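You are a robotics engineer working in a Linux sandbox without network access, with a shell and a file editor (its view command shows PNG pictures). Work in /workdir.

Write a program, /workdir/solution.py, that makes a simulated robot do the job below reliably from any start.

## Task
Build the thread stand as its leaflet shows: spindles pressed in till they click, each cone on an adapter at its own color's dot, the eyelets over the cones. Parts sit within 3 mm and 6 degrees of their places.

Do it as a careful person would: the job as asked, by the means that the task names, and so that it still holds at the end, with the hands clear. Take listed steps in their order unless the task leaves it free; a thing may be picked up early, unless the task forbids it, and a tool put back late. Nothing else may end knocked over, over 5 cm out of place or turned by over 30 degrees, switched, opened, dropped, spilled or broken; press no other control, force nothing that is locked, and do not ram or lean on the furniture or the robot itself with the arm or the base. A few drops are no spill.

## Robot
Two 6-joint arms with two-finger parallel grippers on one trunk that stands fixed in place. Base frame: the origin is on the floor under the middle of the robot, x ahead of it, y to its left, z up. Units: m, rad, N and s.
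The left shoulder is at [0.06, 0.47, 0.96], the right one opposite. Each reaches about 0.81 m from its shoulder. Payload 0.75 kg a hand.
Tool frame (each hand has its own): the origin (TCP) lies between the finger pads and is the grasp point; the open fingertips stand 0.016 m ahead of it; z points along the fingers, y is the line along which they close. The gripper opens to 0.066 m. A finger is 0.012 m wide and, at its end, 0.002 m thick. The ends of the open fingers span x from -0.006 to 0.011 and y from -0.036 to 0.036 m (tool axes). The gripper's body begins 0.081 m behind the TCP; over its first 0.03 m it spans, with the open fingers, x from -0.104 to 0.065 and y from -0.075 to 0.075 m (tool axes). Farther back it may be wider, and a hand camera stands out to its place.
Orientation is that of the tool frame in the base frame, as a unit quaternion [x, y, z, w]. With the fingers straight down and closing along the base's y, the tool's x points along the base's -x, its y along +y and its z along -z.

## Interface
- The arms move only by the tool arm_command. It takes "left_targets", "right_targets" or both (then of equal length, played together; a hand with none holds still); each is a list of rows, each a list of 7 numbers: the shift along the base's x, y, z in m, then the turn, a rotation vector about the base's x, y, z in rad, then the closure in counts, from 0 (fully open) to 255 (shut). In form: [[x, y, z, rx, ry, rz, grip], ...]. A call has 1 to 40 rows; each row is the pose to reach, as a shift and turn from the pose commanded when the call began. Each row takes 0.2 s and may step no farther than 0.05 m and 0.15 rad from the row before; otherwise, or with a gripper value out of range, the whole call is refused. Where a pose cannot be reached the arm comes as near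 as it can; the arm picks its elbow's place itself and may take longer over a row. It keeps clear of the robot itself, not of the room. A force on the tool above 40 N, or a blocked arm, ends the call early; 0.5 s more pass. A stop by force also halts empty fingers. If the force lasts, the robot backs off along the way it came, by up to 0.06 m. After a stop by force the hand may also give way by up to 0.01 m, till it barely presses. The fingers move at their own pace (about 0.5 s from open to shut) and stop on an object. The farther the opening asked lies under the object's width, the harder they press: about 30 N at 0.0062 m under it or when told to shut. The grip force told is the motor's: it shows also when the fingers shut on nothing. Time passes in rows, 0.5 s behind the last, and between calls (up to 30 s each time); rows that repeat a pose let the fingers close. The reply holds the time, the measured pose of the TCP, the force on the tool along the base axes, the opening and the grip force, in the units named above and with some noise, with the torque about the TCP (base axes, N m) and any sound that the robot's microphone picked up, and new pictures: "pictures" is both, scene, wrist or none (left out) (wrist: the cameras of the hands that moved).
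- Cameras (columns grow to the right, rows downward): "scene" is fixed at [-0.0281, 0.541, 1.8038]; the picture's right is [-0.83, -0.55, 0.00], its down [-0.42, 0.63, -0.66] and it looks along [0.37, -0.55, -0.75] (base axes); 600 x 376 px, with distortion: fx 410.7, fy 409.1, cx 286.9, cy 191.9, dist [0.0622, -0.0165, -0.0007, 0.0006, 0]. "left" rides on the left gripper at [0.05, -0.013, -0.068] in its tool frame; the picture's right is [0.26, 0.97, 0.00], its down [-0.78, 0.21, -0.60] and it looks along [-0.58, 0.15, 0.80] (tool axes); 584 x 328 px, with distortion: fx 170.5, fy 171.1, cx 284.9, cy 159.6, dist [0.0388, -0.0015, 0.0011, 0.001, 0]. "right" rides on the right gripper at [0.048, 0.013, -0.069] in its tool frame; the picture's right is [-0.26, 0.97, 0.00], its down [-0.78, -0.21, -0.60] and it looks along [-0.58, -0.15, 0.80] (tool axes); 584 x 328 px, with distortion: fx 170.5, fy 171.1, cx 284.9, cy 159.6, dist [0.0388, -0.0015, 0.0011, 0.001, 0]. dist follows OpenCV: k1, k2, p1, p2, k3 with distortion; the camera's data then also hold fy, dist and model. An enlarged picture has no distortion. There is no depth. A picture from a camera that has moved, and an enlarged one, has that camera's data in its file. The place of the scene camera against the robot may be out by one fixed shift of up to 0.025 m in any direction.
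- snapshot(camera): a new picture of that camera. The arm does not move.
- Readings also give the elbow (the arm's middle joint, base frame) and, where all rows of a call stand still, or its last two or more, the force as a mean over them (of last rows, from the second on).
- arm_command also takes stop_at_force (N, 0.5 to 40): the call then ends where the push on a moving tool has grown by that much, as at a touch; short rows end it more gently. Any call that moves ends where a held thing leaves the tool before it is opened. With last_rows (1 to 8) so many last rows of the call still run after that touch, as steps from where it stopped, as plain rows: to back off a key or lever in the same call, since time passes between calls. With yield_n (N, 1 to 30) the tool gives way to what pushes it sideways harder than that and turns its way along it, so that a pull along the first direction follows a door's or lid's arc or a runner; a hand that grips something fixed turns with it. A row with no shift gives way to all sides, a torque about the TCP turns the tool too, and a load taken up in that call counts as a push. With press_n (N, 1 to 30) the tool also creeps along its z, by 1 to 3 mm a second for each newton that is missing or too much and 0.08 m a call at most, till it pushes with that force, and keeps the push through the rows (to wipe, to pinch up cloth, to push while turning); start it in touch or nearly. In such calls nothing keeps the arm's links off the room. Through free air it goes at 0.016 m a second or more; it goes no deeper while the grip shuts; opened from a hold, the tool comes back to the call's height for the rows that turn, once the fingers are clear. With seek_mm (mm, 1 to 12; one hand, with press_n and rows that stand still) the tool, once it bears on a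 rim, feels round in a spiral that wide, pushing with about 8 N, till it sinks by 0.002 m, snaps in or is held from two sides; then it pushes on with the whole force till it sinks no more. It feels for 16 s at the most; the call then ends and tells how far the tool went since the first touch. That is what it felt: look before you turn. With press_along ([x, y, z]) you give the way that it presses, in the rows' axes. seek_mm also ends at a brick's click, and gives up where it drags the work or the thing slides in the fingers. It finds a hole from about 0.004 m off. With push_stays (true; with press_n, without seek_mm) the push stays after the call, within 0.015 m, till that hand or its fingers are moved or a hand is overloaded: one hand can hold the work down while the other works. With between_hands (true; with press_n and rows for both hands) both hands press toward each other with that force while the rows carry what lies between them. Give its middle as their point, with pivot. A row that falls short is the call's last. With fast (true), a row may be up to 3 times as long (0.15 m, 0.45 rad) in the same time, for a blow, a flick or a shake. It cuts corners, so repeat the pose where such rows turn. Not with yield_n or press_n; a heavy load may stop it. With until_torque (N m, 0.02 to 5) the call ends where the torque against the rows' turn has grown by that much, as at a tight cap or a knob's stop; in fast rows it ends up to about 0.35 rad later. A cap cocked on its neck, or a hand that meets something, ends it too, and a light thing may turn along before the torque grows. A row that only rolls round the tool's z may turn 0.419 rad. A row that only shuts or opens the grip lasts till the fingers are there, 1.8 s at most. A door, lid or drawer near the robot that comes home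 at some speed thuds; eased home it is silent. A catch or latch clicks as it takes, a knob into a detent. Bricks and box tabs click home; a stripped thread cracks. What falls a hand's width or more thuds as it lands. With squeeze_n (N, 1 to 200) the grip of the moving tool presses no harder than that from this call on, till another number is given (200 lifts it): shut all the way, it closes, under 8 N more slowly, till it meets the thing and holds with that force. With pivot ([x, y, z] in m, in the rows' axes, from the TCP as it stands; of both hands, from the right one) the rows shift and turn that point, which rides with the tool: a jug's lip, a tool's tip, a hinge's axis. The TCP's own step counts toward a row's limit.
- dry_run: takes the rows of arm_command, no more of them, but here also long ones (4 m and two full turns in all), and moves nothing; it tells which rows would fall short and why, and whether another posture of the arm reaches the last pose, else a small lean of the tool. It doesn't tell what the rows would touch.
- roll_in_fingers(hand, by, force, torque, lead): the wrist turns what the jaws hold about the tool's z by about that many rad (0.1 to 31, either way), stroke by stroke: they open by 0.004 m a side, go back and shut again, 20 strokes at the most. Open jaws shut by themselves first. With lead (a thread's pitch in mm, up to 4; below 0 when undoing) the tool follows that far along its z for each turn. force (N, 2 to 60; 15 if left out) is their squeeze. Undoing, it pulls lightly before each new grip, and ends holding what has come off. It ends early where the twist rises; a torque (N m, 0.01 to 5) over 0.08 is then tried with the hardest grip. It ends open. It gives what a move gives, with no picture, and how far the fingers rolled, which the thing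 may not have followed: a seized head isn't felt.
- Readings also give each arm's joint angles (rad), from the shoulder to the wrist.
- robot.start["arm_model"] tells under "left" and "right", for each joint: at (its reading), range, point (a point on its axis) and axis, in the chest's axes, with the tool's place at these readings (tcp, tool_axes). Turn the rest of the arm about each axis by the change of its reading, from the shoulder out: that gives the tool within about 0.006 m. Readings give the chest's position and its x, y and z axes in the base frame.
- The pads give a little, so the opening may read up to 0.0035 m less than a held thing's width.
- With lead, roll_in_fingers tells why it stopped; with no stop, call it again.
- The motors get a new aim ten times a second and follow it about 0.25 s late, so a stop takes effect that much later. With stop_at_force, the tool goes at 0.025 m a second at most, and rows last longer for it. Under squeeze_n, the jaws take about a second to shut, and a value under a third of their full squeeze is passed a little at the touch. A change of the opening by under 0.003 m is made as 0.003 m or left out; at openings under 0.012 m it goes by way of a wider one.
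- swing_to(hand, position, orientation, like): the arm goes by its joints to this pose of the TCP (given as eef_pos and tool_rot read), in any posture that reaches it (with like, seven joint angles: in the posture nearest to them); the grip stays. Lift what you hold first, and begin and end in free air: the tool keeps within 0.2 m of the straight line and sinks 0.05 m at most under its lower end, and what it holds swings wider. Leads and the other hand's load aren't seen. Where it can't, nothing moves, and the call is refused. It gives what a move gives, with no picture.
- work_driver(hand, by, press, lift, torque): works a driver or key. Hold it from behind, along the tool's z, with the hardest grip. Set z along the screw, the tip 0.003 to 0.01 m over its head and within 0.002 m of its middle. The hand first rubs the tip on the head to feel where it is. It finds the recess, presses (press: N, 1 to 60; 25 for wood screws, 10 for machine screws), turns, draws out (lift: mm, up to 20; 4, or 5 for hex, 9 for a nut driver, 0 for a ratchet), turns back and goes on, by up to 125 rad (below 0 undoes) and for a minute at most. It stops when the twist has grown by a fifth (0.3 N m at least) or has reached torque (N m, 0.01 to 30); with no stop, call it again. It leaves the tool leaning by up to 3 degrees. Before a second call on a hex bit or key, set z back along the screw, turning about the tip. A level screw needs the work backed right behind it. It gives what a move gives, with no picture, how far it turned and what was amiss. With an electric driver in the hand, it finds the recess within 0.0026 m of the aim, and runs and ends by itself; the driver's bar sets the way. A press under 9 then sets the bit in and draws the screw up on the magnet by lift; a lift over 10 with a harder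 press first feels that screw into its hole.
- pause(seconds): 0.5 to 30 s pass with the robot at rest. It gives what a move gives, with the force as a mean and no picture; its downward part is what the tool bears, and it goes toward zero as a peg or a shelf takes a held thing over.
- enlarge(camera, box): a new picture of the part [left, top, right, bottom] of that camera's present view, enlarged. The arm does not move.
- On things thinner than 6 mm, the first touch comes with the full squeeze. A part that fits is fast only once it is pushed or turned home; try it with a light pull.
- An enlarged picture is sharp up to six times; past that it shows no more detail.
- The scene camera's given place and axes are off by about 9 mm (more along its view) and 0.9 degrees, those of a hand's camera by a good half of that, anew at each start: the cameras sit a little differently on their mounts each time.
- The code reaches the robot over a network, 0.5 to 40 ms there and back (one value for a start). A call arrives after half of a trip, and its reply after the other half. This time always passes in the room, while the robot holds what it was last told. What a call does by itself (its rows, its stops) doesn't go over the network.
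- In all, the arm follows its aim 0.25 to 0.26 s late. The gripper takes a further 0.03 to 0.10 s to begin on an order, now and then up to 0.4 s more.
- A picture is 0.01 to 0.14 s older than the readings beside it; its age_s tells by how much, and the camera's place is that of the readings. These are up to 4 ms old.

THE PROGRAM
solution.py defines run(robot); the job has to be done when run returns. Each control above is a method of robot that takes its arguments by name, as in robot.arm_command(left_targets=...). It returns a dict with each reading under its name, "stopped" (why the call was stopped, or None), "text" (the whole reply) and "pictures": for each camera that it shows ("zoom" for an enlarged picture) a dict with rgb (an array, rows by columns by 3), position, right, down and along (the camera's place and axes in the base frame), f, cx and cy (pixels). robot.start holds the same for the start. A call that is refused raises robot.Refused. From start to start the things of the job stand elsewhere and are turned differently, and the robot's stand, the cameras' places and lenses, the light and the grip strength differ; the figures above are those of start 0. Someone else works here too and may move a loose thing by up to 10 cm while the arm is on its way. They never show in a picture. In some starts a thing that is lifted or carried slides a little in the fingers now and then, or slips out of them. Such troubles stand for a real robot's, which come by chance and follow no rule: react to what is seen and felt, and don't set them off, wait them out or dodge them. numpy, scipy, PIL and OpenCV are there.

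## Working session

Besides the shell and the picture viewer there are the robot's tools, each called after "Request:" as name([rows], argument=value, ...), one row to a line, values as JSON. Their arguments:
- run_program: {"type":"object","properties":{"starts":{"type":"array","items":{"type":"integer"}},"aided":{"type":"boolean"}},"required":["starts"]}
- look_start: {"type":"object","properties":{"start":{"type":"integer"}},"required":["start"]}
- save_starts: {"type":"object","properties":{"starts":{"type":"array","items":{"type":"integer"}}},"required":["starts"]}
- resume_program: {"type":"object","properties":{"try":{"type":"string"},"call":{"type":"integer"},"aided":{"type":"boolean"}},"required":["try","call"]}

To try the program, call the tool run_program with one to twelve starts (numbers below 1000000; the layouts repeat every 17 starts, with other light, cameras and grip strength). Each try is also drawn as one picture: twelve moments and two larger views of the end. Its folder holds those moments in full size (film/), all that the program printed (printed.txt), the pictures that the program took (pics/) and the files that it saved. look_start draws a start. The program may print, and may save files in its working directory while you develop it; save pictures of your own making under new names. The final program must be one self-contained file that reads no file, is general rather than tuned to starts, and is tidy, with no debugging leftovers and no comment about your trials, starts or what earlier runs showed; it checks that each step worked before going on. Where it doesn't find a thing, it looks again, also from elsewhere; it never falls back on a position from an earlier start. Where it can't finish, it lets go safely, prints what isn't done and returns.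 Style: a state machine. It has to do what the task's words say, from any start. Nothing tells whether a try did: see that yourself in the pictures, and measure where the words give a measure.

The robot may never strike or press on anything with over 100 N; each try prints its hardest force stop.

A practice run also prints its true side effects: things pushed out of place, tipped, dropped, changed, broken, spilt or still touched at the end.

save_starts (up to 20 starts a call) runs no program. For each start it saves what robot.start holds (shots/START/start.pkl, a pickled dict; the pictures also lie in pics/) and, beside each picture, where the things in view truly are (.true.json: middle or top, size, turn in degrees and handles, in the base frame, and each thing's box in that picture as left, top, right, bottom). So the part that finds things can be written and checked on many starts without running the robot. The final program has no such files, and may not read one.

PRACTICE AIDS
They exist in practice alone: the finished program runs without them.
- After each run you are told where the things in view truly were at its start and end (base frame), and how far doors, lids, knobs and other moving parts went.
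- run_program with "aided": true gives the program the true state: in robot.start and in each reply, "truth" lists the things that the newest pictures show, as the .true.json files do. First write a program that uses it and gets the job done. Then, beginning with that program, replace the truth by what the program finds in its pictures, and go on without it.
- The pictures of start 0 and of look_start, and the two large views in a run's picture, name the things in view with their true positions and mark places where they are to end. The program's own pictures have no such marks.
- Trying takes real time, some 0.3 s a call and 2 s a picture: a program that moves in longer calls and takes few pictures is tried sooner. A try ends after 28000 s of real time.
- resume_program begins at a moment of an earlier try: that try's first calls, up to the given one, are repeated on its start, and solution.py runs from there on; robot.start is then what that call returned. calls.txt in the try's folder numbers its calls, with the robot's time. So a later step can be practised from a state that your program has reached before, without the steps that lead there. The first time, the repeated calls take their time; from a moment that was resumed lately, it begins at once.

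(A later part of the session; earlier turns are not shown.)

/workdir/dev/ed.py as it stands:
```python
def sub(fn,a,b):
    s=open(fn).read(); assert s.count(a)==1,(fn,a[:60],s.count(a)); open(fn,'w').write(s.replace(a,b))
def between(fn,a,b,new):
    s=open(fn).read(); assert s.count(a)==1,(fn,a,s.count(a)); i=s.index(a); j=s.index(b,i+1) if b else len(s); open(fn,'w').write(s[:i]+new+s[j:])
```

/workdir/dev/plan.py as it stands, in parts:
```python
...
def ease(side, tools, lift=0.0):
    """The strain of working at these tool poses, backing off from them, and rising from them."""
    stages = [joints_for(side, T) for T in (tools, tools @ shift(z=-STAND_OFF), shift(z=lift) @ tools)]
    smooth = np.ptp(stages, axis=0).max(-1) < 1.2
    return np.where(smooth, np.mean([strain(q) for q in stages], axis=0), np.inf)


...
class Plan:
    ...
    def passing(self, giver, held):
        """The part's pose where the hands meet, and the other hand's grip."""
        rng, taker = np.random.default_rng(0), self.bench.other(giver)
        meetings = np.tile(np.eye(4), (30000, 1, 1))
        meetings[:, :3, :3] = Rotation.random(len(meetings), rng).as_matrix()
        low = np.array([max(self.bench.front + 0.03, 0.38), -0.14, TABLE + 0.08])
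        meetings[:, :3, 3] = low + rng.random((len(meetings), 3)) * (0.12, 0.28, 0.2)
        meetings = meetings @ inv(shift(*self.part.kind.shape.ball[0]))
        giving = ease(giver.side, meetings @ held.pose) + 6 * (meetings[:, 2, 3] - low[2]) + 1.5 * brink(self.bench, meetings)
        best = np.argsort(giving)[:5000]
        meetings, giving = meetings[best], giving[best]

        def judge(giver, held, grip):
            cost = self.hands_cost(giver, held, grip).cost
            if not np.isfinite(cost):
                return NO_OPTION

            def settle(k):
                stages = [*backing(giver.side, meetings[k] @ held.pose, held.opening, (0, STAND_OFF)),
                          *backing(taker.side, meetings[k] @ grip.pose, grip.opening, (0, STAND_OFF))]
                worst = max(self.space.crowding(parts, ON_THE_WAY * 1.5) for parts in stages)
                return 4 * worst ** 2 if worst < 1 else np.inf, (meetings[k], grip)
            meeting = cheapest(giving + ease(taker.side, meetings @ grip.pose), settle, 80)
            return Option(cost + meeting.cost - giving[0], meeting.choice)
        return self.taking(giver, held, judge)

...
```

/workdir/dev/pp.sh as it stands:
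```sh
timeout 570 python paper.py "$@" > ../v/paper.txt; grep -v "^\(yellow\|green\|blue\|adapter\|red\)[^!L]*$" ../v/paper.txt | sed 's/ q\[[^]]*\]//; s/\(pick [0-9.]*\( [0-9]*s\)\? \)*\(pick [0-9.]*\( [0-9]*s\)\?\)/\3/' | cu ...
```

```bash
cd /workdir/dev; python - <<'E'
from ed import *
sub('plan.py','np.tile(np.eye(4), (30000, 1, 1))','np.tile(np.eye(4), (16000, 1, 1))')
sub('plan.py','-0.14, TABLE + 0.08])','-0.14, TABLE + 0.11])')
sub('plan.py','np.argsort(giving)[:5000]','np.argsort(giving)[:3000]')
sub('plan.py','ease(taker.side, meetings @ grip.pose), settle, 80)','ease(taker.side, meetings @ grip.pose), settle, 40)')
E
sh pp.sh 1 15 0 3; cat c8.py; cat /workdir/solution.py
```

```text
== L15
spindle pick 5.9 3s L:h24 w11/25 l105 c0.9 pass 2.0[0.15 0.02 0.12] 3s R:h50 w11/25 l30 c1.4 seat 0.2
spindle pick 5.9 2s L:h24 w11/25 l105 c0.9 pass 1.8[0.18 0.03 0.12] 5s R:h50 w11/25 l15 c1.4 seat 0.1
spindle pick 6.5 2s L:h2 w4/18 l90 c2.6 pass 1.7[0.18 0.03 0.12] 24s R:h31 w11/25 l0 c0.5 seat 0.0
spindle pick inf 3s pick 12.1 L:h82 w8/22 l-45 c2.2 LAY 9.8[0.53 0.41] yaw178 pick 8.2 4s L:h2 w4/12 l90 c4.2 pass 1.0[ 0.12 -0.06  0.1 ] R:h31 w11/25 l15 c0.5 seat 0.1
mast    pick 7.7 L:h78 w8/22 l135 c0.9 pass 2.2[0.1  0.17 0.08] R:h98 w24/38 l30 c1.6 seat 0.2
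bar     pick 3.8 R:h19 w32/42 l30 c3.5 seat 0.3
cpu 76
== L1
spindle pick 5.5 11s L:h16 w11/25 l-75 c0.7 pass 2.1[0.13 0.11 0.11] 2s R:h50 w11/25 l30 c1.4 seat 0.3
spindle pick 6.2 3s L:h2 w4/18 l90 c2.3 pass 2.1[ 0.08 -0.13  0.11] 14s R:h40 w11/25 l30 c1.0 seat 0.2
spindle pick 6.5 2s L:h2 w4/18 l90 c2.6 pass 1.3[0.1  0.11 0.11] 5s R:h31 w11/25 l15 c0.6 seat 0.1
spindle pick 6.4 2s L:h2 w4/18 l90 c2.6 pass 1.7[0.11 0.12 0.14] 18s R:h31 w11/25 l15 c0.6 seat 0.1
adapter pick 10.8 L:h20 w22/36 l-45 c1.4 pass 5.7 LAY 2.2[ 0.4  -0.14] yaw46 pick 1.5 R:h19 w22/36 l0 c1.1 seat 0.4
mast    pick 3.0 R:h99 w8/22 l-45 c2.0 seat 0.7
bar     pick 5.5 R:h18 w32/42 l45 c4.1 seat 0.6
cpu 93
== L0
spindle pick 2.4 R:h24 w11/25 l60 c0.9 seat 1.1
spindle pick 5.1 9s R:h44 w11/25 l-60 c1.9 seat 1.0
spindle pick 6.5 2s L:h2 w4/18 l90 c2.6 pass 2.0[0.13 0.03 0.12] 22s R:h31 w11/25 l0 c0.6 seat 0.1
spindle pick 7.0 L:h24 w11/19 l105 c1.7 pass 1.8[0.13 0.03 0.12] 4s R:h50 w11/25 l0 c1.4 seat 0.1
mast    pick 2.6 R:h99 w24/38 l45 c1.8 seat 0.5
bar     pick 3.9 R:h19 w32/42 l30 c3.5 seat 0.2
cpu 54
== L3
spindle pick 3.9 R:h51 w11/25 l75 c1.6 seat 1.7
spindle pick 5.4 6s L:h16 w11/25 l-75 c0.7 pass 2.5[0.17 0.04 0.12] 2s R:h50 w11/25 l30 c1.4 seat 0.2
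spindle pick 6.3 L:h2 w4/18 l90 c2.6 pass 1.7[0.17 0.03 0.12] 23s R:h31 w11/25 l0 c0.6 seat 0.0
spindle pick 11.2 3s L:h2 w4/14 l90 c4.6 pass 1.0[ 0.1  -0.12  0.1 ] 6s R:h23 w11/25 l0 c0.4 seat 0.0
mast    pick 2.3 R:h99 w24/38 l-45 c1.3 seat 0.7
bar     pick 3.9 R:h19 w32/42 l30 c3.4 seat 0.2
cpu 64
from s2 import *
ims=[]
for L in map(int,sys.argv[2:]):
    shots=pickle.load(open(rundir(L)+'/shots.pkl','rb')); B=load(glob.glob(rundir(L)+'/st/0000*')[0]); b=B.bench
    it=iter(shots[4:]); Camera.shoot=lambda s,points=None: next(it)[1]
    p=b.panorama(); print(p.cast,b.front,b.back,b.wall,p.rgb.shape)
    im=p.rgb[...,::-1].copy(); im[p.likeness(sys.argv[1])>.5]=(255,0,255); im[~p.over(b.front,b.back,b.wall)]//=2
    ims.append(cv2.resize(im,(800,600)))
sheet(ims,2)
import sys; sys.path.insert(0,'/workdir/dev')
import harness
def run(robot):
    harness.run(robot)
```

Request:
run_program(starts=[170,171,172,173,177,178,181,183,185], aided=true)

```text
start 170: the program ran to its end; ended at 1662 s after 1274 calls; force stops 0; side effects: none; picture: runs/026_start170/film.png
truly, at the start (base frame, m): thread stand base middle [0.54, -0.229, 0.928], turned -80.0 degrees; cone adapter middle [0.544, -0.033, 0.922], turned -39.0 degrees; red thread cone middle [0.484, -0.613, 0.95], turned 161.0 degrees; cone adapter middle [0.424, -0.166, 0.922], turned 99.0 degrees; yellow thread cone middle [0.495, -0.42, 0.95], turned -93.0 degrees; cone adapter middle [0.429, -0.25, 0.922], turned 44.0 degrees; green thread cone middle [0.424, -0.451, 0.95], turned 1.0 degrees; cone adapter middle [0.395, -0.323, 0.922], turned -99.0 degrees; blue thread cone middle [0.491, -0.503, 0.95], turned -83.0 degrees; flat mast middle [0.414, -0.01, 0.994], turned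 -104.0 degrees; thread guide bar middle [0.594, -0.57, 0.917], turned -92.0 degrees; cone spindle middle [0.481, 0.269, 0.922], turned 104.0 degrees; cone spindle middle [0.511, 0.154, 0.922], turned -130.0 degrees; cone spindle middle [0.441, 0.099, 0.963], turned -104.0 degrees; cone spindle middle [0.427, 0.042, 0.963], turned -104.0 degrees; spindle rack middle [0.442, 0.104, 0.923], turned -104.0 degrees
truly, at the end (base frame, m): thread stand base middle [0.54, -0.229, 0.928], turned -80.0 degrees; cone adapter middle [0.543, -0.329, 0.944], turned -89.0 degrees; red thread cone middle [0.508, -0.134, 0.972], turned -129.0 degrees; yellow thread cone middle [0.52, -0.2, 0.972], turned -68.0 degrees; green thread cone middle [0.531, -0.264, 0.972], turned 26.0 degrees; blue thread cone middle [0.543, -0.328, 0.972], turned -73.0 degrees; flat mast middle [0.573, -0.224, 0.994], turned -79.0 degrees; thread guide bar middle [0.552, -0.228, 1.063], turned -79.0 degrees; cone spindle middle [0.532, -0.264, 0.954], turned -4.0 degrees; cone spindle middle [0.543, -0.329, 0.954], turned 22.0 degrees
truly, parts that move: spares drawer slides from 0 (shut) to 320 (open) mm: 0 at the start, 0 to 0 on the way, 0 at the end; glue drawer slides from 0 (shut) to 320 (open) mm: 0 at the start, 0 to 0 on the way, 0 at the end; odds drawer slides from 0 (shut) to 320 (open) mm: 0 at the start, 0 to 0 on the way, 0 at the end; yellow thread drawer slides from 0 (shut) to 135 (open) mm: 0 at the start, 0 to 0 on the way, 0 at the end; bobbins drawer slides from 0 (shut) to 135 (open) mm: -0 at the start, -0 to -0 on the way, -0 at the end
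#115 line_up: the spindle does not go on
#209 line_up: the spindle does not go on
#217 set_down: there is no room to lay the spindle down
#310 line_up: the spindle does not go on
#318 set_down: there is no room to lay the spindle down
#411 line_up: the spindle does not go on
#419 set_down: there is no room to lay the spindle down
#555 pick: the spindle is not where it was
#561 pick: the spindle is not where it was
#590 pick: the spindle is not where it was
#999 check_seat: the bar is not home
#1014 check_seat: the bar is not home
#1051 check_seat: the bar is not home
#1088 check_seat: the bar is not home
#1125 check_seat: the bar is not home
#1162 check_seat: the bar is not home
#1199 check_seat: the bar is not home
#1236 check_seat: the bar is not home
#1273 check_seat: the bar is not home
done 13 calls 1274 wall 2608 cpu 266 rss 279

start 171: the program ran to its end; ended at 1312 s after 747 calls; force stops 0; side effects: none; picture: runs/026_start171/film.png
truly, at the start (base frame, m): thread stand base middle [0.542, -0.17, 0.928], turned -102.0 degrees; cone adapter middle [0.523, 0.014, 0.922], turned 115.0 degrees; red thread cone middle [0.398, -0.437, 0.95], turned 126.0 degrees; cone adapter middle [0.434, -0.079, 0.922], turned -108.0 degrees; yellow thread cone middle [0.503, -0.355, 0.95], turned -90.0 degrees; cone adapter middle [0.394, -0.191, 0.922], turned -69.0 degrees; green thread cone middle [0.475, -0.418, 0.95], turned 5.0 degrees; cone adapter middle [0.39, -0.305, 0.922], turned -101.0 degrees; blue thread cone middle [0.468, -0.546, 0.95], turned 144.0 degrees; flat mast middle [0.426, 0.025, 0.994], turned -91.0 degrees; thread guide bar middle [0.581, -0.486, 0.917], turned -86.0 degrees; cone spindle middle [0.431, 0.317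, 0.941], turned 69.0 degrees; cone spindle middle [0.483, 0.232, 0.922], turned 126.0 degrees; cone spindle middle [0.39, 0.107, 0.922], turned -33.0 degrees; cone spindle middle [0.372, 0.088, 0.922], turned 56.0 degrees; pin dish middle [0.66, 0.28, 0.93], turned 90.0 degrees
truly, at the end (base frame, m): thread stand base middle [0.545, -0.168, 0.928], turned -102.0 degrees; cone adapter middle [0.51, -0.262, 0.944], turned 132.0 degrees; red thread cone middle [0.551, -0.068, 0.972], turned -157.0 degrees; yellow thread cone middle [0.54, -0.132, 0.972], turned -155.0 degrees; green thread cone middle [0.524, -0.199, 0.972], turned -27.0 degrees; blue thread cone middle [0.51, -0.262, 0.972], turned -170.0 degrees; flat mast middle [0.498, -0.158, 0.932], turned -104.0 degrees; thread guide bar middle [0.581, -0.486, 0.917], turned -86.0 degrees; cone spindle middle [0.538, -0.133, 0.954], turned 157.0 degrees; cone spindle middle [0.511, -0.262, 0.954], turned -38.0 degrees; cone spindle middle [0.524, -0.197, 0.954], turned 44.0 degrees
truly, parts that move: glue drawer slides from 0 (shut) to 320 (open) mm: 0 at the start, 0 to 0 on the way, 0 at the end; spares drawer slides from 0 (shut) to 320 (open) mm: 0 at the start, 0 to 0 on the way, 0 at the end; odds drawer slides from 0 (shut) to 320 (open) mm: 0 at the start, 0 to 0 on the way, 0 at the end
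#488 line_up: there is no free way for the right hand
#584 check_seat: the mast is not on its seat
#612 pick: the mast is not where it was
#638 pick: the mast is not where it was
#661 make_room: no mast is within sight and reach
#683 make_room: no mast is within sight and reach
#704 make_room: no mast is within sight and reach
#726 make_room: no mast is within sight and reach
#747 make_room: no mast is within sight and reach
done 12 calls 747 wall 2126 cpu 239 rss 257

start 172: the program ran to its end; ended at 1084 s after 802 calls; force stops 0; side effects: threads mast is still touched; picture: runs/026_start172/film.png
truly, at the start (base frame, m): thread stand base middle [0.54, -0.176, 0.928], turned -99.0 degrees; cone adapter middle [0.402, -0.078, 0.922], turned 47.0 degrees; red thread cone middle [0.412, -0.542, 0.95], turned -87.0 degrees; cone adapter middle [0.415, -0.136, 0.922], turned -108.0 degrees; yellow thread cone middle [0.505, -0.363, 0.95], turned -65.0 degrees; cone adapter middle [0.431, -0.212, 0.922], turned 117.0 degrees; green thread cone middle [0.428, -0.418, 0.95], turned 83.0 degrees; cone adapter middle [0.42, -0.282, 0.922], turned -129.0 degrees; blue thread cone middle [0.503, -0.485, 0.95], turned 153.0 degrees; flat mast middle [0.425, 0.019, 0.994], turned -92.0 degrees; thread guide bar middle [0.596, -0.438, 0.917], turned -91.0 degrees; cone spindle middle [0.493, 0.186, 0.922], turned -44.0 degrees; cone spindle middle [0.43, 0.189, 0.963], turned -92.0 degrees; cone spindle middle [0.477, 0.142, 0.934], turned -27.0 degrees; cone spindle middle [0.508, 0.096, 0.922], turned -18.0 degrees; pin dish middle [0.66, 0.28, 0.93], turned 90.0 degrees
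truly, at the end (base frame, m): thread stand base middle [0.54, -0.176, 0.928], turned -99.0 degrees; red thread cone middle [0.543, -0.075, 0.972], turned -36.0 degrees; yellow thread cone middle [0.53, -0.141, 0.972], turned -42.0 degrees; green thread cone middle [0.521, -0.205, 0.972], turned 106.0 degrees; blue thread cone middle [0.51, -0.271, 0.972], turned 175.0 degrees; flat mast middle [0.649, -0.313, 1.164], turned -84.0 degrees; thread guide bar middle [0.596, -0.438, 0.917], turned -91.0 degrees; cone spindle middle [0.542, -0.076, 0.954], turned -135.0 degrees; cone spindle middle [0.511, -0.272, 0.954], turned -127.0 degrees; flower vase middle [0.7, -0.47, 1.009], turned 90.0 degrees; thread stand leaflet middle [0.743, -0.158, 1.042], turned -90.0 degrees
truly, parts that move: glue drawer slides from 0 (shut) to 320 (open) mm: 0 at the start, 0 to 0 on the way, 0 at the end; spares drawer slides from 0 (shut) to 320 (open) mm: 0 at the start, 0 to 0 on the way, 0 at the end
#328 pick: the adapter is not where it was
#480 line_up: the mast is not in the hand as it was
#490 set_down: there is no room to lay the mast down
#497 set_down: there is no room to lay the mast down
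#592 line_up: the mast does not go on
#600 set_down: there is no room to lay the mast down
#695 line_up: the mast does not go on
#703 set_down: there is no room to lay the mast down
#795 line_up: the mast does not go on
#802 set_down: there is no room to lay the mast down
#802 set_down: there is no room to lay the mast down
#802 set_down: there is no room to lay the mast down
#802 set_down: there is no room to lay the mast down
#802 set_down: there is no room to lay the mast down
done 12 calls 802 wall 1896 cpu 222 rss 378

start 173: the program ran to its end; ended at 1478 s after 915 calls; force stops 0; side effects: none; picture: runs/026_start173/film.png
truly, at the start (base frame, m): thread stand base middle [0.477, -0.184, 0.928], turned -91.0 degrees; cone adapter middle [0.34, -0.169, 0.922], turned 45.0 degrees; red thread cone middle [0.383, -0.574, 0.95], turned 101.0 degrees; cone adapter middle [0.353, -0.032, 0.922], turned -10.0 degrees; yellow thread cone middle [0.436, -0.39, 0.95], turned -93.0 degrees; cone adapter middle [0.377, -0.327, 0.922], turned -7.0 degrees; green thread cone middle [0.333, -0.468, 0.95], turned -147.0 degrees; cone adapter middle [0.329, -0.337, 0.922], turned -67.0 degrees; blue thread cone middle [0.456, -0.5, 0.95], turned -174.0 degrees; flat mast middle [0.386, 0.03, 0.994], turned -91.0 degrees; thread guide bar middle [0.537, -0.445, 0.917], turned -90.0 degrees; cone spindle middle [0.428, 0.291, 0.922], turned 37.0 degrees; cone spindle middle [0.39, 0.2, 0.963], turned -91.0 degrees; cone spindle middle [0.435, 0.154, 0.935], turned 4.0 degrees; cone spindle middle [0.43, 0.013, 0.922], turned 71.0 degrees; spindle rack middle [0.389, 0.148, 0.923], turned -91.0 degrees
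truly, at the end (base frame, m): thread stand base middle [0.477, -0.184, 0.928], turned -91.0 degrees; red thread cone middle [0.465, -0.085, 0.972], turned -124.0 degrees; yellow thread cone middle [0.464, -0.149, 0.972], turned -64.0 degrees; green thread cone middle [0.463, -0.218, 0.972], turned -105.0 degrees; blue thread cone middle [0.461, -0.282, 0.972], turned -145.0 degrees; flat mast middle [0.51, -0.185, 0.994], turned 89.0 degrees; thread guide bar middle [0.487, -0.185, 1.063], turned -90.0 degrees
truly, parts that move: glue drawer slides from 0 (shut) to 320 (open) mm: 0 at the start, 0 to 0 on the way, 0 at the end; spares drawer slides from 0 (shut) to 320 (open) mm: 0 at the start, 0 to 0 on the way, 0 at the end; odds drawer slides from 0 (shut) to 320 (open) mm: 0 at the start, 0 to 0 on the way, 0 at the end; mending drawer slides from 0 (shut) to 320 (open) mm: 0 at the start, 0 to 0 on the way, 0 at the end; red thread drawer slides from 0 (shut) to 135 (open) mm: 0 at the start, 0 to 0 on the way, 0 at the end; bulb drawer slides from 0 (shut) to 320 (open) mm: 0 at the start, 0 to 0 on the way, 0 at the end
#158 make_room: no spindle is within sight and reach
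#283 pick: the adapter is not where it was
#558 check_seat: the mast is not on its seat
#579 make_room: no mast is within sight and reach
#606 pick: the mast is not where it was
#706 check_seat: the mast is not on its seat
#757 set_down: the right hand was stopped
done 14 calls 915 wall 2384 cpu 233 rss 303

start 177: the program ran to its end; ended at 934 s after 624 calls; force stops 0; side effects: threads spindle2 is still touched; picture: runs/026_start177/film.png
truly, at the start (base frame, m): thread stand base middle [0.534, -0.19, 0.928], turned -93.0 degrees; cone adapter middle [0.432, -0.085, 0.922], turned 37.0 degrees; red thread cone middle [0.426, -0.5, 0.95], turned -23.0 degrees; cone adapter middle [0.438, -0.142, 0.922], turned 59.0 degrees; yellow thread cone middle [0.487, -0.384, 0.95], turned -16.0 degrees; cone adapter middle [0.432, -0.213, 0.922], turned 114.0 degrees; green thread cone middle [0.402, -0.413, 0.95], turned 25.0 degrees; cone adapter middle [0.437, -0.293, 0.922], turned 73.0 degrees; blue thread cone middle [0.509, -0.528, 0.95], turned -156.0 degrees; flat mast middle [0.412, 0.06, 0.994], turned -96.0 degrees; thread guide bar middle [0.586, -0.445, 0.917], turned -90.0 degrees; cone spindle middle [0.482, 0.316, 0.922], turned 12.0 degrees; cone spindle middle [0.43, 0.229, 0.963], turned -96.0 degrees; cone spindle middle [0.459, 0.1, 0.922], turned -46.0 degrees; cone spindle middle [0.458, 0.032, 0.922], turned 146.0 degrees; spindle rack middle [0.424, 0.177, 0.923], turned -96.0 degrees
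truly, at the end (base frame, m): thread stand base middle [0.534, -0.19, 0.928], turned -93.0 degrees; red thread cone middle [0.426, -0.5, 0.95], turned -23.0 degrees; cone adapter middle [0.438, -0.142, 0.922], turned 59.0 degrees; yellow thread cone middle [0.487, -0.384, 0.95], turned -16.0 degrees; cone adapter middle [0.432, -0.213, 0.922], turned 114.0 degrees; green thread cone middle [0.402, -0.413, 0.95], turned 25.0 degrees; cone adapter middle [0.437, -0.293, 0.922], turned 73.0 degrees; blue thread cone middle [0.509, -0.528, 0.95], turned -156.0 degrees; flat mast middle [0.412, 0.059, 0.994], turned -96.0 degrees; thread guide bar middle [0.586, -0.445, 0.917], turned -90.0 degrees; cone spindle middle [0.525, -0.091, 0.954], turned 60.0 degrees; cone spindle middle [0.522, -0.157, 0.954], turned 70.0 degrees; cone spindle middle [0.451, -0.108, 1.042], turned 73.0 degrees; cone spindle middle [0.519, -0.223, 0.954], turned 12.0 degrees; thimble middle [0.59, 0.03, 0.92], turned 90.0 degrees; spool of red thread middle [0.53, 0.11, 0.93], turned 90.0 degrees
#41 hand_over: the spindle is not where it was
#150 line_up: the spindle does not go on
#158 set_down: there is no room to lay the spindle down
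#241 line_up: the spindle does not go on
#249 set_down: there is no room to lay the spindle down
#477 line_up: the spindle does not go on
#534 hand_over: the spindle is not where it was
#549 hand_over: the spindle is not where it was
#558 set_down: there is no room to lay the spindle down
#571 hand_over: the spindle is not where it was
#580 set_down: there is no room to lay the spindle down
#593 hand_over: the spindle is not where it was
#602 set_down: there is no room to lay the spindle down
#615 hand_over: the spindle is not where it was
#624 set_down: there is no room to lay the spindle down
#624 set_down: there is no room to lay the spindle down
#624 set_down: there is no room to lay the spindle down
#624 set_down: there is no room to lay the spindle down
#624 set_down: there is no room to lay the spindle down
done 3 calls 624 wall 1709 cpu 318 rss 279

start 178: the program ran to its end; ended at 1597 s after 1112 calls; force stops 0; side effects: none; picture: runs/026_start178/film.png
truly, at the start (base frame, m): thread stand base middle [0.5, -0.253, 0.928], turned -83.0 degrees; cone adapter middle [0.4, -0.233, 0.922], turned 83.0 degrees; red thread cone middle [0.347, -0.526, 0.95], turned -100.0 degrees; cone adapter middle [0.335, -0.141, 0.922], turned -86.0 degrees; yellow thread cone middle [0.442, -0.456, 0.95], turned -84.0 degrees; cone adapter middle [0.349, -0.304, 0.922], turned 19.0 degrees; green thread cone middle [0.368, -0.428, 0.95], turned -71.0 degrees; cone adapter middle [0.337, -0.351, 0.922], turned 18.0 degrees; blue thread cone middle [0.438, -0.525, 0.95], turned 1.0 degrees; flat mast middle [0.375, -0.028, 0.994], turned -90.0 degrees; thread guide bar middle [0.542, -0.578, 0.917], turned 90.0 degrees; cone spindle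 middle [0.47, 0.199, 0.922], turned -63.0 degrees; cone spindle middle [0.33, 0.115, 0.935], turned 168.0 degrees; cone spindle middle [0.409, 0.095, 0.937], turned 8.0 degrees; cone spindle middle [0.432, -0.078, 0.922], turned -131.0 degrees; red thread drawer middle [0.716, 0.543, 1.086], slid to 0.0 (shut 0.0, open 0.135)
truly, at the end (base frame, m): thread stand base middle [0.5, -0.253, 0.928], turned -83.0 degrees; red thread cone middle [0.475, -0.155, 0.972], turned -48.0 degrees; yellow thread cone middle [0.481, -0.222, 0.972], turned -46.0 degrees; green thread cone middle [0.49, -0.286, 0.972], turned -64.0 degrees; blue thread cone middle [0.497, -0.352, 0.972], turned 37.0 degrees; flat mast middle [0.532, -0.249, 0.994], turned -83.0 degrees; thread guide bar middle [0.509, -0.252, 1.062], turned -83.0 degrees; cone spindle middle [0.49, -0.287, 0.954], turned 57.0 degrees; cone spindle middle [0.482, -0.222, 0.954], turned -176.0 degrees
truly, parts that move: red thread drawer slides from 0 (shut) to 135 (open) mm: 0 at the start, 0 to 0 on the way, 0 at the end; spares drawer slides from 0 (shut) to 320 (open) mm: 0 at the start, 0 to 0 on the way, 0 at the end; glue drawer slides from 0 (shut) to 320 (open) mm: 0 at the start, 0 to 0 on the way, 0 at the end; odds drawer slides from 0 (shut) to 320 (open) mm: 0 at the start, 0 to 0 on the way, 0 at the end; bulb drawer slides from 0 (shut) to 320 (open) mm: 0 at the start, 0 to 0 on the way, 0 at the end; yellow thread drawer slides from 0 (shut) to 135 (open) mm: 0 at the start, 0 to 0 on the way, 0 at the end
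#93 hand_over: the spindle is not where it was
#107 hand_over: the spindle is not where it was
#221 hand_over: the spindle is not where it was
#367 line_up: the spindle does not go on
#467 line_up: the spindle does not go on
#570 line_up: the spindle does not go on
#872 make_room: no bar is within sight and reach
#873 make_room: no bar is within sight and reach
#922 line_up: the right hand was stopped on its way
#981 check_seat: the bar is not home
#1007 press_home: the bar is not where it was
#1034 press_home: the bar is not where it was
#1073 check_seat: the bar is not home
#1111 check_seat: the bar is not home
done 13 calls 1112 wall 2472 cpu 249 rss 298

start 181: the program ran to its end; ended at 834 s after 525 calls; force stops 0; side effects: none; picture: runs/026_start181/film.png
truly, at the start (base frame, m): thread stand base middle [0.526, -0.162, 0.928], turned -95.0 degrees; cone adapter middle [0.408, -0.062, 0.922], turned 94.0 degrees; red thread cone middle [0.417, -0.527, 0.95], turned -1.0 degrees; cone adapter middle [0.412, -0.216, 0.922], turned -121.0 degrees; yellow thread cone middle [0.496, -0.355, 0.95], turned -61.0 degrees; cone adapter middle [0.37, -0.272, 0.922], turned 39.0 degrees; green thread cone middle [0.4, -0.416, 0.95], turned -87.0 degrees; cone adapter middle [0.424, -0.298, 0.922], turned -22.0 degrees; blue thread cone middle [0.469, -0.439, 0.95], turned -180.0 degrees; flat mast middle [0.429, 0.066, 0.994], turned -106.0 degrees; thread guide bar middle [0.593, -0.458, 0.917], turned -90.0 degrees; cone spindle middle [0.465, 0.36, 0.922], turned 128.0 degrees; cone spindle middle [0.513, 0.203, 0.922], turned -46.0 degrees; cone spindle middle [0.522, 0.141, 0.922], turned 48.0 degrees; cone spindle middle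 [0.394, 0.164, 0.922], turned 157.0 degrees; spindle rack middle [0.462, 0.179, 0.923], turned -106.0 degrees
truly, at the end (base frame, m): thread stand base middle [0.526, -0.162, 0.928], turned -95.0 degrees; red thread cone middle [0.52, -0.061, 0.972], turned 55.0 degrees; yellow thread cone middle [0.514, -0.129, 0.972], turned -36.0 degrees; green thread cone middle [0.509, -0.194, 0.972], turned -77.0 degrees; blue thread cone middle [0.503, -0.261, 0.972], turned -154.0 degrees; flat mast middle [0.56, -0.165, 0.994], turned -94.0 degrees; thread guide bar middle [0.538, -0.163, 1.063], turned -94.0 degrees; cone spindle middle [0.504, -0.26, 0.954], turned 67.0 degrees; cone spindle middle [0.52, -0.063, 0.954], turned 61.0 degrees
truly, parts that move: yellow thread drawer slides from 0 (shut) to 135 (open) mm: 0 at the start, 0 to 0 on the way, 0 at the end; spares drawer slides from 0 (shut) to 320 (open) mm: 0 at the start, 0 to 0 on the way, 0 at the end; glue drawer slides from 0 (shut) to 320 (open) mm: 0 at the start, 0 to 0 on the way, 0 at the end
done 14 calls 525 wall 1451 cpu 127 rss 298

start 183: the program ran to its end; ended at 1443 s after 1043 calls; force stops 0; side effects: none; picture: runs/026_start183/film.png
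truly, at the start (base frame, m): thread stand base middle [0.501, -0.234, 0.928], turned -97.0 degrees; cone adapter middle [0.392, -0.123, 0.922], turned 44.0 degrees; red thread cone middle [0.486, -0.619, 0.95], turned 110.0 degrees; cone adapter middle [0.387, -0.2, 0.922], turned -70.0 degrees; yellow thread cone middle [0.503, -0.439, 0.95], turned 103.0 degrees; cone adapter middle [0.4, -0.258, 0.922], turned -99.0 degrees; green thread cone middle [0.418, -0.421, 0.95], turned -149.0 degrees; cone adapter middle [0.389, -0.344, 0.922], turned 43.0 degrees; blue thread cone middle [0.428, -0.547, 0.95], turned -90.0 degrees; flat mast middle [0.396, -0.045, 0.994], turned -89.0 degrees; thread guide bar middle [0.597, -0.52, 0.917], turned -90.0 degrees; cone spindle middle [0.529, 0.196, 0.922], turned 59.0 degrees; cone spindle middle [0.393, 0.125, 0.963], turned -89.0 degrees; cone spindle middle [0.431, 0.043, 0.922], turned -138.0 degrees; cone spindle middle [0.437, -0.014, 0.935], turned 3.0 degrees; red thread drawer middle [0.766, 0.543, 1.086], slid to 0.0 (shut 0.0, open 0.135)
truly, at the end (base frame, m): thread stand base middle [0.501, -0.234, 0.928], turned -97.0 degrees; cone adapter middle [0.475, -0.331, 0.944], turned 112.0 degrees; red thread cone middle [0.498, -0.135, 0.972], turned -125.0 degrees; yellow thread cone middle [0.491, -0.2, 0.972], turned 142.0 degrees; green thread cone middle [0.484, -0.265, 0.972], turned -142.0 degrees; blue thread cone middle [0.476, -0.331, 0.972], turned -52.0 degrees; flat mast middle [0.535, -0.239, 0.994], turned -97.0 degrees; thread guide bar middle [0.597, -0.52, 0.917], turned -90.0 degrees; cone spindle middle [0.491, -0.2, 0.954], turned 148.0 degrees; cone spindle middle [0.499, -0.134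, 0.954], turned -106.0 degrees; cone spindle middle [0.476, -0.331, 0.954], turned 125.0 degrees; cone spindle middle [0.483, -0.265, 0.954], turned -153.0 degrees
truly, parts that move: red thread drawer slides from 0 (shut) to 135 (open) mm: 0 at the start, 0 to 0 on the way, 0 at the end; glue drawer slides from 0 (shut) to 320 (open) mm: 0 at the start, 0 to 0 on the way, 0 at the end; spares drawer slides from 0 (shut) to 320 (open) mm: 0 at the start, 0 to 0 on the way, 0 at the end; odds drawer slides from 0 (shut) to 320 (open) mm: 0 at the start, 0 to 0 on the way, 0 at the end
#113 line_up: the spindle does not go on
#201 line_up: the spindle does not go on
#209 set_down: there is no room to lay the spindle down
#296 line_up: the spindle does not go on
#304 set_down: there is no room to lay the spindle down
#425 make_room: no spindle is within sight and reach
#751 check_seat: the mast is not home
#756 press_home: the mast is not where it was
#783 press_home: the mast is not where it was
#810 press_home: the mast is not where it was
#857 check_seat: the mast is not home
#902 check_seat: the mast is not home
#949 check_seat: the mast is not home
#995 check_seat: the mast is not home
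#1040 check_seat: the mast is not home
done 12 calls 1043 wall 2293 cpu 245 rss 371

start 185: the program ran to its end; ended at 1181 s after 742 calls; force stops 2, the hardest at 48 N; side effects: flower vase tipped; flower vase was pushed out of place; picture: runs/026_start185/film.png
truly, at the start (base frame, m): thread stand base middle [0.499, -0.165, 0.928], turned -86.0 degrees; cone adapter middle [0.323, -0.042, 0.922], turned 101.0 degrees; red thread cone middle [0.34, -0.456, 0.95], turned 90.0 degrees; cone adapter middle [0.391, -0.149, 0.922], turned -56.0 degrees; yellow thread cone middle [0.458, -0.403, 0.95], turned -116.0 degrees; cone adapter middle [0.338, -0.178, 0.922], turned -75.0 degrees; green thread cone middle [0.362, -0.331, 0.95], turned -138.0 degrees; cone adapter middle [0.353, -0.243, 0.922], turned -165.0 degrees; blue thread cone middle [0.425, -0.495, 0.95], turned -72.0 degrees; flat mast middle [0.365, 0.025, 0.994], turned -92.0 degrees; thread guide bar middle [0.536, -0.445, 0.917], turned -90.0 degrees; cone spindle middle [0.424, 0.295, 0.922], turned 177.0 degrees; cone spindle middle [0.331, 0.212, 0.922], turned -159.0 degrees; cone spindle middle [0.308, 0.131, 0.922], turned 179.0 degrees; cone spindle middle [0.4, 0.017, 0.922], turned -138.0 degrees; spindle rack middle [0.369, 0.142, 0.923], turned -92.0 degrees
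truly, at the end (base frame, m): thread stand base middle [0.499, -0.165, 0.928], turned -86.0 degrees; red thread cone middle [0.478, -0.069, 0.972], turned -175.0 degrees; yellow thread cone middle [0.481, -0.134, 0.972], turned -98.0 degrees; green thread cone middle [0.488, -0.199, 0.972], turned -134.0 degrees; blue thread cone middle [0.493, -0.266, 0.972], turned -54.0 degrees; flat mast middle [0.533, -0.163, 0.994], turned -86.0 degrees; thread guide bar middle [0.536, -0.445, 0.917], turned -90.0 degrees
truly, parts that move: yellow thread drawer slides from 0 (shut) to 135 (open) mm: 0 at the start, 0 to 0 on the way, 0 at the end; bobbins drawer slides from 0 (shut) to 135 (open) mm: 0 at the start, 0 to 0 on the way, 0 at the end; odds drawer slides from 0 (shut) to 320 (open) mm: 0 at the start, 0 to 0 on the way, 0 at the end; glue drawer slides from 0 (shut) to 320 (open) mm: 0 at the start, 0 to 0 on the way, 0 at the end; spares drawer slides from 0 (shut) to 320 (open) mm: 0 at the start, 0 to 0 on the way, 0 at the end; red thread drawer slides from 0 (shut) to 135 (open) mm: 0 at the start, 0 to 0 on the way, 0 at the end
#477 pick: the mast is not where it was
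#484 pick: the mast is not where it was
#607 check_seat: the mast is not on its seat
#628 make_room: no mast is within sight and reach
#649 make_room: no mast is within sight and reach
#670 make_room: no mast is within sight and reach
#697 pick: the right hand was stopped
#720 pick: the right hand was stopped on its way
#742 make_room: no mast is within sight and reach
done 12 calls 742 wall 1832 cpu 210 rss 270
```

```bash
cd /workdir/dev; python lg.py 026_start170 0 600 | cut -c1-1500
```

```text
/workdir/runs/026_start170  | 0 CALIB
6 SURVE xsmast xsmast xradap
27 PICK spindle R:h24 w11/25 l60 c0.9 t0 xrbase | 36 LINE_ s24.5/3.2 24.6/3.3 16.5/3.2 16.0/2.6 12.8/1.2 11.0/2.2 12.9/1.8 13.2/1.9 14.8/1.6 10.9/3.1 14.1/1.5 14.7/0.8 10.9/3.2 14.1/1.5 13.7/0.8 10.7/1.6 14.9/1.8 15.7/2.2 14.6/1.5 11.0/3.8 14.2/1.1 14.0/0.7 9.9/0.9 14.9/2.1 15.1/2.1 15.6/2.5 11.0/3.2 15.3/1.3 15.5/1.4 15.5/1.3 11.0/2.5 !! line_up: the spindle does not go on
115 RECOV | 124 LINE_ s26.1/0.8 26.1/0.8 15.8/2.1 14.1/1.1 14.5/0.9 11.0/3.5 14.5/1.7 15.9/2.0 15.1/0.9 11.1/3.4 14.4/1.2 15.8/2.2 15.4/1.6 11.0/4.0 14.6/1.9 15.3/2.3 14.6/1.6 11.1/3.3 15.0/1.6 16.3/2.0 15.5/1.2 10.9/4.2 13.5/2.0 14.7/2.3 14.9/1.9 11.0/3.8 17.1/3.2 14.9/1.8 15.2/1.1 11.0/3.2 15.6/1.8 15.4/2.6 15.8/2.2 11.0/2.9 !! line_up: the spindle does not go on
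209 RECOV | 217 SET_D !! set_down: there is no room to lay the spindle down
217 RECOV | 225 LINE_ s28.9/2.1 28.9/2.1 15.0/2.5 14.5/0.9 14.9/2.0 11.0/3.6 16.2/2.6 14.6/1.0 16.0/1.2 10.6/1.5 13.7/1.1 15.6/1.8 16.3/1.2 11.0/3.9 13.5/1.1 15.5/1.0 16.4/1.7 11.0/3.6 13.8/1.1 15.2/1.9 15.2/1.6 11.0/3.8 16.0/1.9 16.0/1.9 16.0/1.9 11.0/3.3 15.8/2.3 15.3/1.7 15.5/2.1 11.0/2.2 15.4/3.4 15.8/2.8 16.0/2.7 11.0/3.4 !! line_up: the spindle does not go on
310 RECOV | 318 SET_D !! set_down: there is no room to lay the spindle down
318 RECOV | 326 LINE_ s27.4/1.2 27.5/1.2 15.7/2.3 15.1/1.5 15.8/1.8 11.0/2.7 14.3/0.9 16.0/2.0 15.9/1.7 11.1/3.7 15.2/1.1 18.4/3.5 15.8/2.4 11.0/3.8 12.4/1.2 16.2/1.6 16.1/1.9 11.0/4.1 16.4/1.3 16.5/3.1 15.4/1.2 10.9/2.6 15.5/1.4 15.7/1.5 16.0/2.0 10.9/4.1 15.7/2.4 15.4/2.1 15.4/2.0 10.9/2.2 14.7/1.2 14.6/1.1 15.1/0.9 10.5/1.3 !! line_up: the spindle does not go on
411 RECOV | 419 SET_D !! set_down: there is no room to lay the spindle down
419 RECOV | 427 SET_D
434 PICK spindle R:h51 w11/25 l75 c1.6 t0 | 444 LINE_ s29.1/2.9 29.1/2.8 16.5/3.5 14.6/1.5 14.5/1.4 11.1/3.0 15.5/2.1 15.4/1.9 14.2/1.3 6.2/0.5 | 467 PRESS P10:0.6 P15:0.2 <471 heard: snap> P20:1.8* | 474 CHECK 0.2/0.1
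475 PICK spindle R:h19 w11/25 l60 c1.7 t102 | 486 LINE_ s24.3/0.8 24.4/0.8 15.4/0.9 14.2/0.8 4.0/0.2 | 498 PRESS P10:0.8 P15:-0.3 <502 heard: snap> P20:0.8* | 505 CHECK 0.2/0.2
506 PICK spindle L:h2 w4/18 l90 c2.6 t102 | 516 HAND_ R:h31 w11/25 l15 c0.5 t92 | 529 LINE_ s25.9/1.0 26.0/1.0 13.0/2.2 14.0/0.7 4.6/0.6 | 540 PRESS P10:-0.4 P15:1.1 <544 heard: snap> P20:0.9* | 547 CHECK 0.3/0.1
548 PICK spindle L:h2 w4/18 l90 c3.1 t106 xlspin !! pick: the spindle is not where it was
555 RECOV
556 PICK spindle L:h2 w4/18 l90 c3.1 t106 xlspin !! pick: the spindle is not where it was
561 RECOV
561 SURVE xlthim
584 PICK spindle L:h2 w4/18 l90 c3.1 t106 xlspin !! pick: the spindle is not where it was
590 RECOV
591 SURVE
```

```bash
cd /workdir/dev; awk '/== call 3[0-9] LINE_UP/,/== call 115/' /workdir/runs/026_start170/log.txt | head -70 | cut -c1-200
```

```text
== call 36 LINE_UP spindle done 0 wall 162 cpu 19
#37 r 20 rows g255  F[-2.5 -3.2 -1.3] w9.7  
      travel 3 legs miss [ 0.2 -2.2 -1.9 -0.3  0.3 -0.2] q[ 0.9   0.41  1.61 -1.2   0.9   1.66] off[ 0.93  0.    0.19 -2.12 -0.02  4.65] st[0.45 0.98 1.2  0.8  1.12 1.15]
   #38 right spindle sh0.86 cov0.96 sup132 d[-0.  -0.  -0.   0.1 -0.   0. ]
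   #39 right base sh0.72 cov0.96 sup235 d[-2.  -0.3  5.2 -0.   0.2  0.2]
   #40 scene base sh0.88 cov0.76 sup98 d[ 0.9 -2.8  1.   0.1 -0.2 -0.6]
      sight scene h24.5 miss[-2.75  1.56] tilt[-0.5  0.5 -0.5] sd0.30
   #41 right base sh0.80 cov0.97 sup243 d[-0.  -0.1  0.1  0.  -0.   0. ]
   #41 right spindle sh0.79 cov0.97 sup113 d[ 0. -0.  0.  0.  0. -0.]
      sight right h24.6 miss[-2.83  1.61] tilt[-0.5  0.5 -0.5] sd0.21
#42 r 6 rows g255  F[ 0.6  0.9 -1. ] w9.7  
      glide miss [ 0.5  2.8  2.5 -0.1 -0.1  0.4]
   #43 right base sh0.78 cov0.95 sup223 d[ 0.   0.1 -0.1 -0.  -0.   0. ]
   #43 right spindle sh0.85 cov0.97 sup122 d[-0.  -0.  -0.   0.1 -0.  -0. ]
      sight right h16.5 miss[2.32 2.27] tilt[-0.1  0.1  0.4] sd0.27
#44 r 4 rows g255  F[1.  1.1 0.7] w9.7  
      glide miss [ 0.6  0.2  1.5  0.1 -0.5 -0.2]
   #45 right base sh0.77 cov0.95 sup217 d[ 0.2  0.1  0.2 -0.   0.   0. ]
   #45 right spindle sh0.81 cov0.97 sup116 d[ 0.  -0.   0.1 -0.1  0.   0. ]
      sight right h16.0 miss[ 2.59 -0.02] tilt[ 0.  -0.5 -0.1] sd0.26
#46 r 4 rows g255  F[ 0.8  1.3 -0.7] w9.7  
      glide miss [-1.   1.  -1.6  0.4  0.1  0. ]
   #47 right base sh0.73 cov0.96 sup205 d[-0.  0. -0.  0. -0. -0.]
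   #47 right spindle sh0.85 cov0.97 sup122 d[ 0. -0. -0. -0.  0.  0.]
      sight right h12.8 miss[0.6  1.05] tilt[0.3 0.1 0.1] sd0.25
#48 r 6 rows g255  F[-0.1  1.   2.5] w9.7  
      glide miss [ 0.   1.4  6.2  0.1 -0.6  0.3]
   #49 right base sh0.74 cov0.95 sup190 d[-0.1 -0.1 -0.   0.   0.  -0. ]
   #49 right spindle sh0.88 cov0.97 sup129 d[-0.1  0.1 -0.2  0.8 -0.1 -0.2]
      sight right h11.0 miss[1.75 1.36] tilt[0.1 0.3 0.4] sd0.25
#50 r 1 rows g255  F[-3.  -1.2 -0.1] w9.7  
#51 r 6 rows g255  F[ 0.1  0.1 -0.8] w9.7  
      glide miss [-0.8 -1.2 -1.1 -0.1  0.1 -0.1]
#52 r 4 rows g255  F[-1.2 -0.7 -1.3] w9.7  
      glide miss [ 0.2 -1.8 -1.5 -0.2  0.1 -0.1]
   #53 right base sh0.71 cov0.95 sup191 d[-0.   0.  -0.1  0.   0.   0. ]
   #53 right spindle sh0.85 cov0.97 sup123 d[-0.   0.  -0.  -0.   0.  -0.1]
      sight right h12.9 miss[ 0.85 -1.62] tilt[-0.4  0.2  0.1] sd0.27
#54 r 4 rows g255  F[-0.6 -0.6 -2.2] w9.7  
      glide miss [ 0.3 -1.8 -1.5 -0.1  0.1 -0.2]
   #55 right base sh0.72 cov0.95 sup196 d[ 0.1  0.   0.   0.   0.  -0. ]
   #55 right spindle sh0.86 cov0.96 sup124 d[-0.  -0.   0.1  0.  -0.  -0. ]
      sight right h13.2 miss[ 1.01 -1.55] tilt[-0.2  0.2 -0.1] sd0.25
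#56 r 4 rows g255  F[ 0.4  0.9 -1.7] w9.7  
      glide miss [ 0.5 -0.9 -0.   0.2  0.  -0. ]
   #57 right base sh0.74 cov0.94 sup205 d[ 0.1 -0.   0.1  0.   0.   0. ]
   #57 right spindle sh0.86 cov0.97 sup124 d[ 0.  -0.   0.1  0.1 -0.   0. ]
      sight right h14.8 miss[ 1.6  -0.32] tilt[0.1 0.1 0.2] sd0.25
#58 r 7 rows g255  F[-0.2  0.3  2.2] w9.7  
      glide miss [ 0.6  1.   6.   0.2 -0.5  0.1]
   #59 right base sh0.72 cov0.93 sup181 d[ 0.1  0.1  0.1 -0.   0.  -0. ]
   #59 right spindle sh0.86 cov0.97 sup127 d[-0.   0.   0.   0.1 -0.  -0. ]
      sight right h10.9 miss[2.78 1.32] tilt[ 0.3 -0.4  0.2] sd0.25
#60 r 1 rows g255  F[-1.7 -2.8 -0.8] w9.7  
#61 r 6 rows g255  F[1.4 0.9 0.3] w9.7  
      glide miss [ 1.2  1.4  0.8 -0.1 -0.2  0.2]
#62 r 5 rows g255  F[ 0.3  1.3 -0.9] w9.7  
      glide miss [-0.7  1.1 -1.1  0.2  0.3  0.2]
   #63 right base sh0.74 cov0.94 sup207 d[-0.1  0.  -0.2  0.  -0.   0. ]
   #63 right spindle sh0.86 cov0.97 sup125 d[ 0.   0.1 -0.2  0.1  0.  -0. ]
      sight right h14.1 miss[0.74 1.3 ] tilt[0.2 0.4 0.3] sd0.26
#64 r 4 rows g255  F[-0.7 -0.8 -1.7] w9.7  
      glide miss [-0.6  0.   0.1  0.1  0.1  0. ]
   #65 right base sh0.76 cov0.93 sup213 d[-0.1 -0.1 -0.   0.   0.  -0. ]
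   #65 right spindle sh0.84 cov0.97 sup122 d[ 0.  -0.   0.1  0.  -0.   0. ]
      sight right h14.7 miss[0.82 0.01] tilt[-0.   0.1  0.1] sd0.25
#66 r 7 rows g255  F[-0.5  0.1  2.4] w9.7  
      glide miss [ 1.4  0.4  6.4 -0.1 -0.7 -0.1]
   #67 right base sh0.77 cov0.92 sup197 d[ 0.  -0.   0.1 -0.   0.   0. ]
   #67 right spindle sh0.88 cov0.97 sup126 d[ 0.  0. -0.  0. -0.  0.]
```

```bash
cd /workdir/dev; cat m4.py | head -40; grep -l seek_mm /workdir/runs/*/calls.txt | head; grep -h seek /workdir/runs/*/log.txt | cut -c1-420 | head -20
```

```text
exec(open('m2.py').read().split('def spindle')[0])
L8=load('008_start7')
def bar(hx=22,hy=34,hz=16,ox=8.8,oy=15,bx=10,by=206,b0=0,b1=8,ex=-48,ro=6,ri=3,ez=2,wr=1.2):
    s=Shape(1.5).box(hx,hy,0,hz,corner=2).box(bx,by,b0,b1)
    s.outline(hx,hy,hz,corner=2).outline(hx,hy,0,corner=2).outline(ox,oy,hz).outline(bx,by,b1,count=30).outline(bx,by,b0,count=30)
    for y in(-99,-33,33,99):
        s.circle(ro,ez,(ex,y)).circle(ri,ez,(ex,y))
        for d in(-wr,wr): s.line((ex+7,y+d,ez-1),(-8,y+d,ez-1),count=8)
    return s
def pnp(p,uv,Pm,T):
    K=np.array([[p.f[0],0,p.centre[0]],[0,p.f[1],p.centre[1]],[0,0,1]]); T0=inv(p.pose)@T
    ok,r,t=cv2.solvePnP(np.array(Pm,float)*MM,np.array(uv,float),K,p.dist,cv2.Rodrigues(T0[:3,:3])[0],T0[:3,3].copy().reshape(3,1),True)
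    return p.pose@pose(rot(r.ravel()),t.ravel())
Tb=flat(.606,-.445,.909)
g=[[[P('s_bar')],Tb,(.003,.003,.0002,.002,.002,.02)]]
p=L8['b1y'][0]
g.append([[p,L8['b1z'][0]],pnp(p,[(152,60),(7,132),(313,166),(118,231),(568,72)],[(-48,-33,2),(-48,-99,2),(0,0,16),(5,-103,8),(5,103,8)],Tb)])
par=dict(hx=20,hy=32,hz=16,ox=8.8,oy=15,bx=10,by=206,b0=0,b1=8,ex=-48,ro=6,ri=3,ez=2,wr=1.2)
par=fitshape(bar,par,[k for k in par if k not in('hz',)],g,reaches=(10,8,8,6,6,5,5,4,3,3,2.5),psig=3)
show=[draw(p,bar(**par),x[1],1) for x in g for p in x[0]]; print(g[0][1][:3,3])
def mast(t=8,w=24,sh=144,tw=14,tt=8,h=158,c=1.5):
    s=Shape(1.5).box(t,w,0,sh).box(tt,tw,sh,h-c).uprights(t,w,24,sh).outline(t,w,sh).uprights(tt,tw,sh,h-c).outline(tt,tw,h-c).outline(tt-2*c,tw-2*c,h)
    return s
Tm=flat(.412,.06,.915,-6*DEG)
g=[[[P('s_mast')],Tm,(.003,.003,.0002,.02,.02,.02)]]
p=P('l1_mast2'); g.append([[p,P('l1_mast')],pnp(p,[(282,134),(381,153),(290,210),(349,221),(396,152)],[(-4,-12,144),(-4,12,144),(-4,-7,156.5),(-4,7,156.5),(4,12,144)],Tm)])
par=dict(t=8,w=24,sh=144,tw=14,tt=8,h=158,c=1.5)
par=fitshape(mast,par,[k for k in par if k not in('h','w')],g,reaches=(14,12,10,8,8,6,6,5,5,4,3,3,2.5),psig=3)
show+=[draw(p,mast(**par),x[1],1) for x in g for p in x[0]]
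show=[np.pad(s,((0,377-s.shape[0]),(0,600-s.shape[1]),(0,0))) for s in show]
cv2.imwrite('../v/a.png',np.vstack([np.hstack(show[:3]),np.hstack(show[3:6])]))
#44 r 3 rows g255 {'press_n': 20, 'seek_mm': 4, 'press_along': [0, 0, -1]} F[-7.2 -4.4 10.3] w9.6  right joints allow a turn about the tool's z of: [1.047, -4.887] | the right tool went since the first touch: [-0.0015, -0.0007, -0.003]
#67 r 3 rows g255 {'press_n': 8, 'seek_mm': 4, 'press_along': [0, 0, -1]} F[ 0.9  1.2 -0.1] w9.6 stopped in row 3 (right hand): it sank and bears again, or is held from two sides; the commanded pose is now the measured one the right tool went since the first touch: [-0.0043, -0.0012, -0.0117] | stopped in row 3 (right hand): it sank and bears again, or is held from two sides; the commanded pose is now the measured on
#42 r 3 rows g255 {'press_n': 8, 'seek_mm': 4, 'press_along': [0, 0, -1]} F[-4.7 -4.4  8.7] w9.6  the right tool went since the first touch: [0.0016, -0.0041, -0.0031]
```

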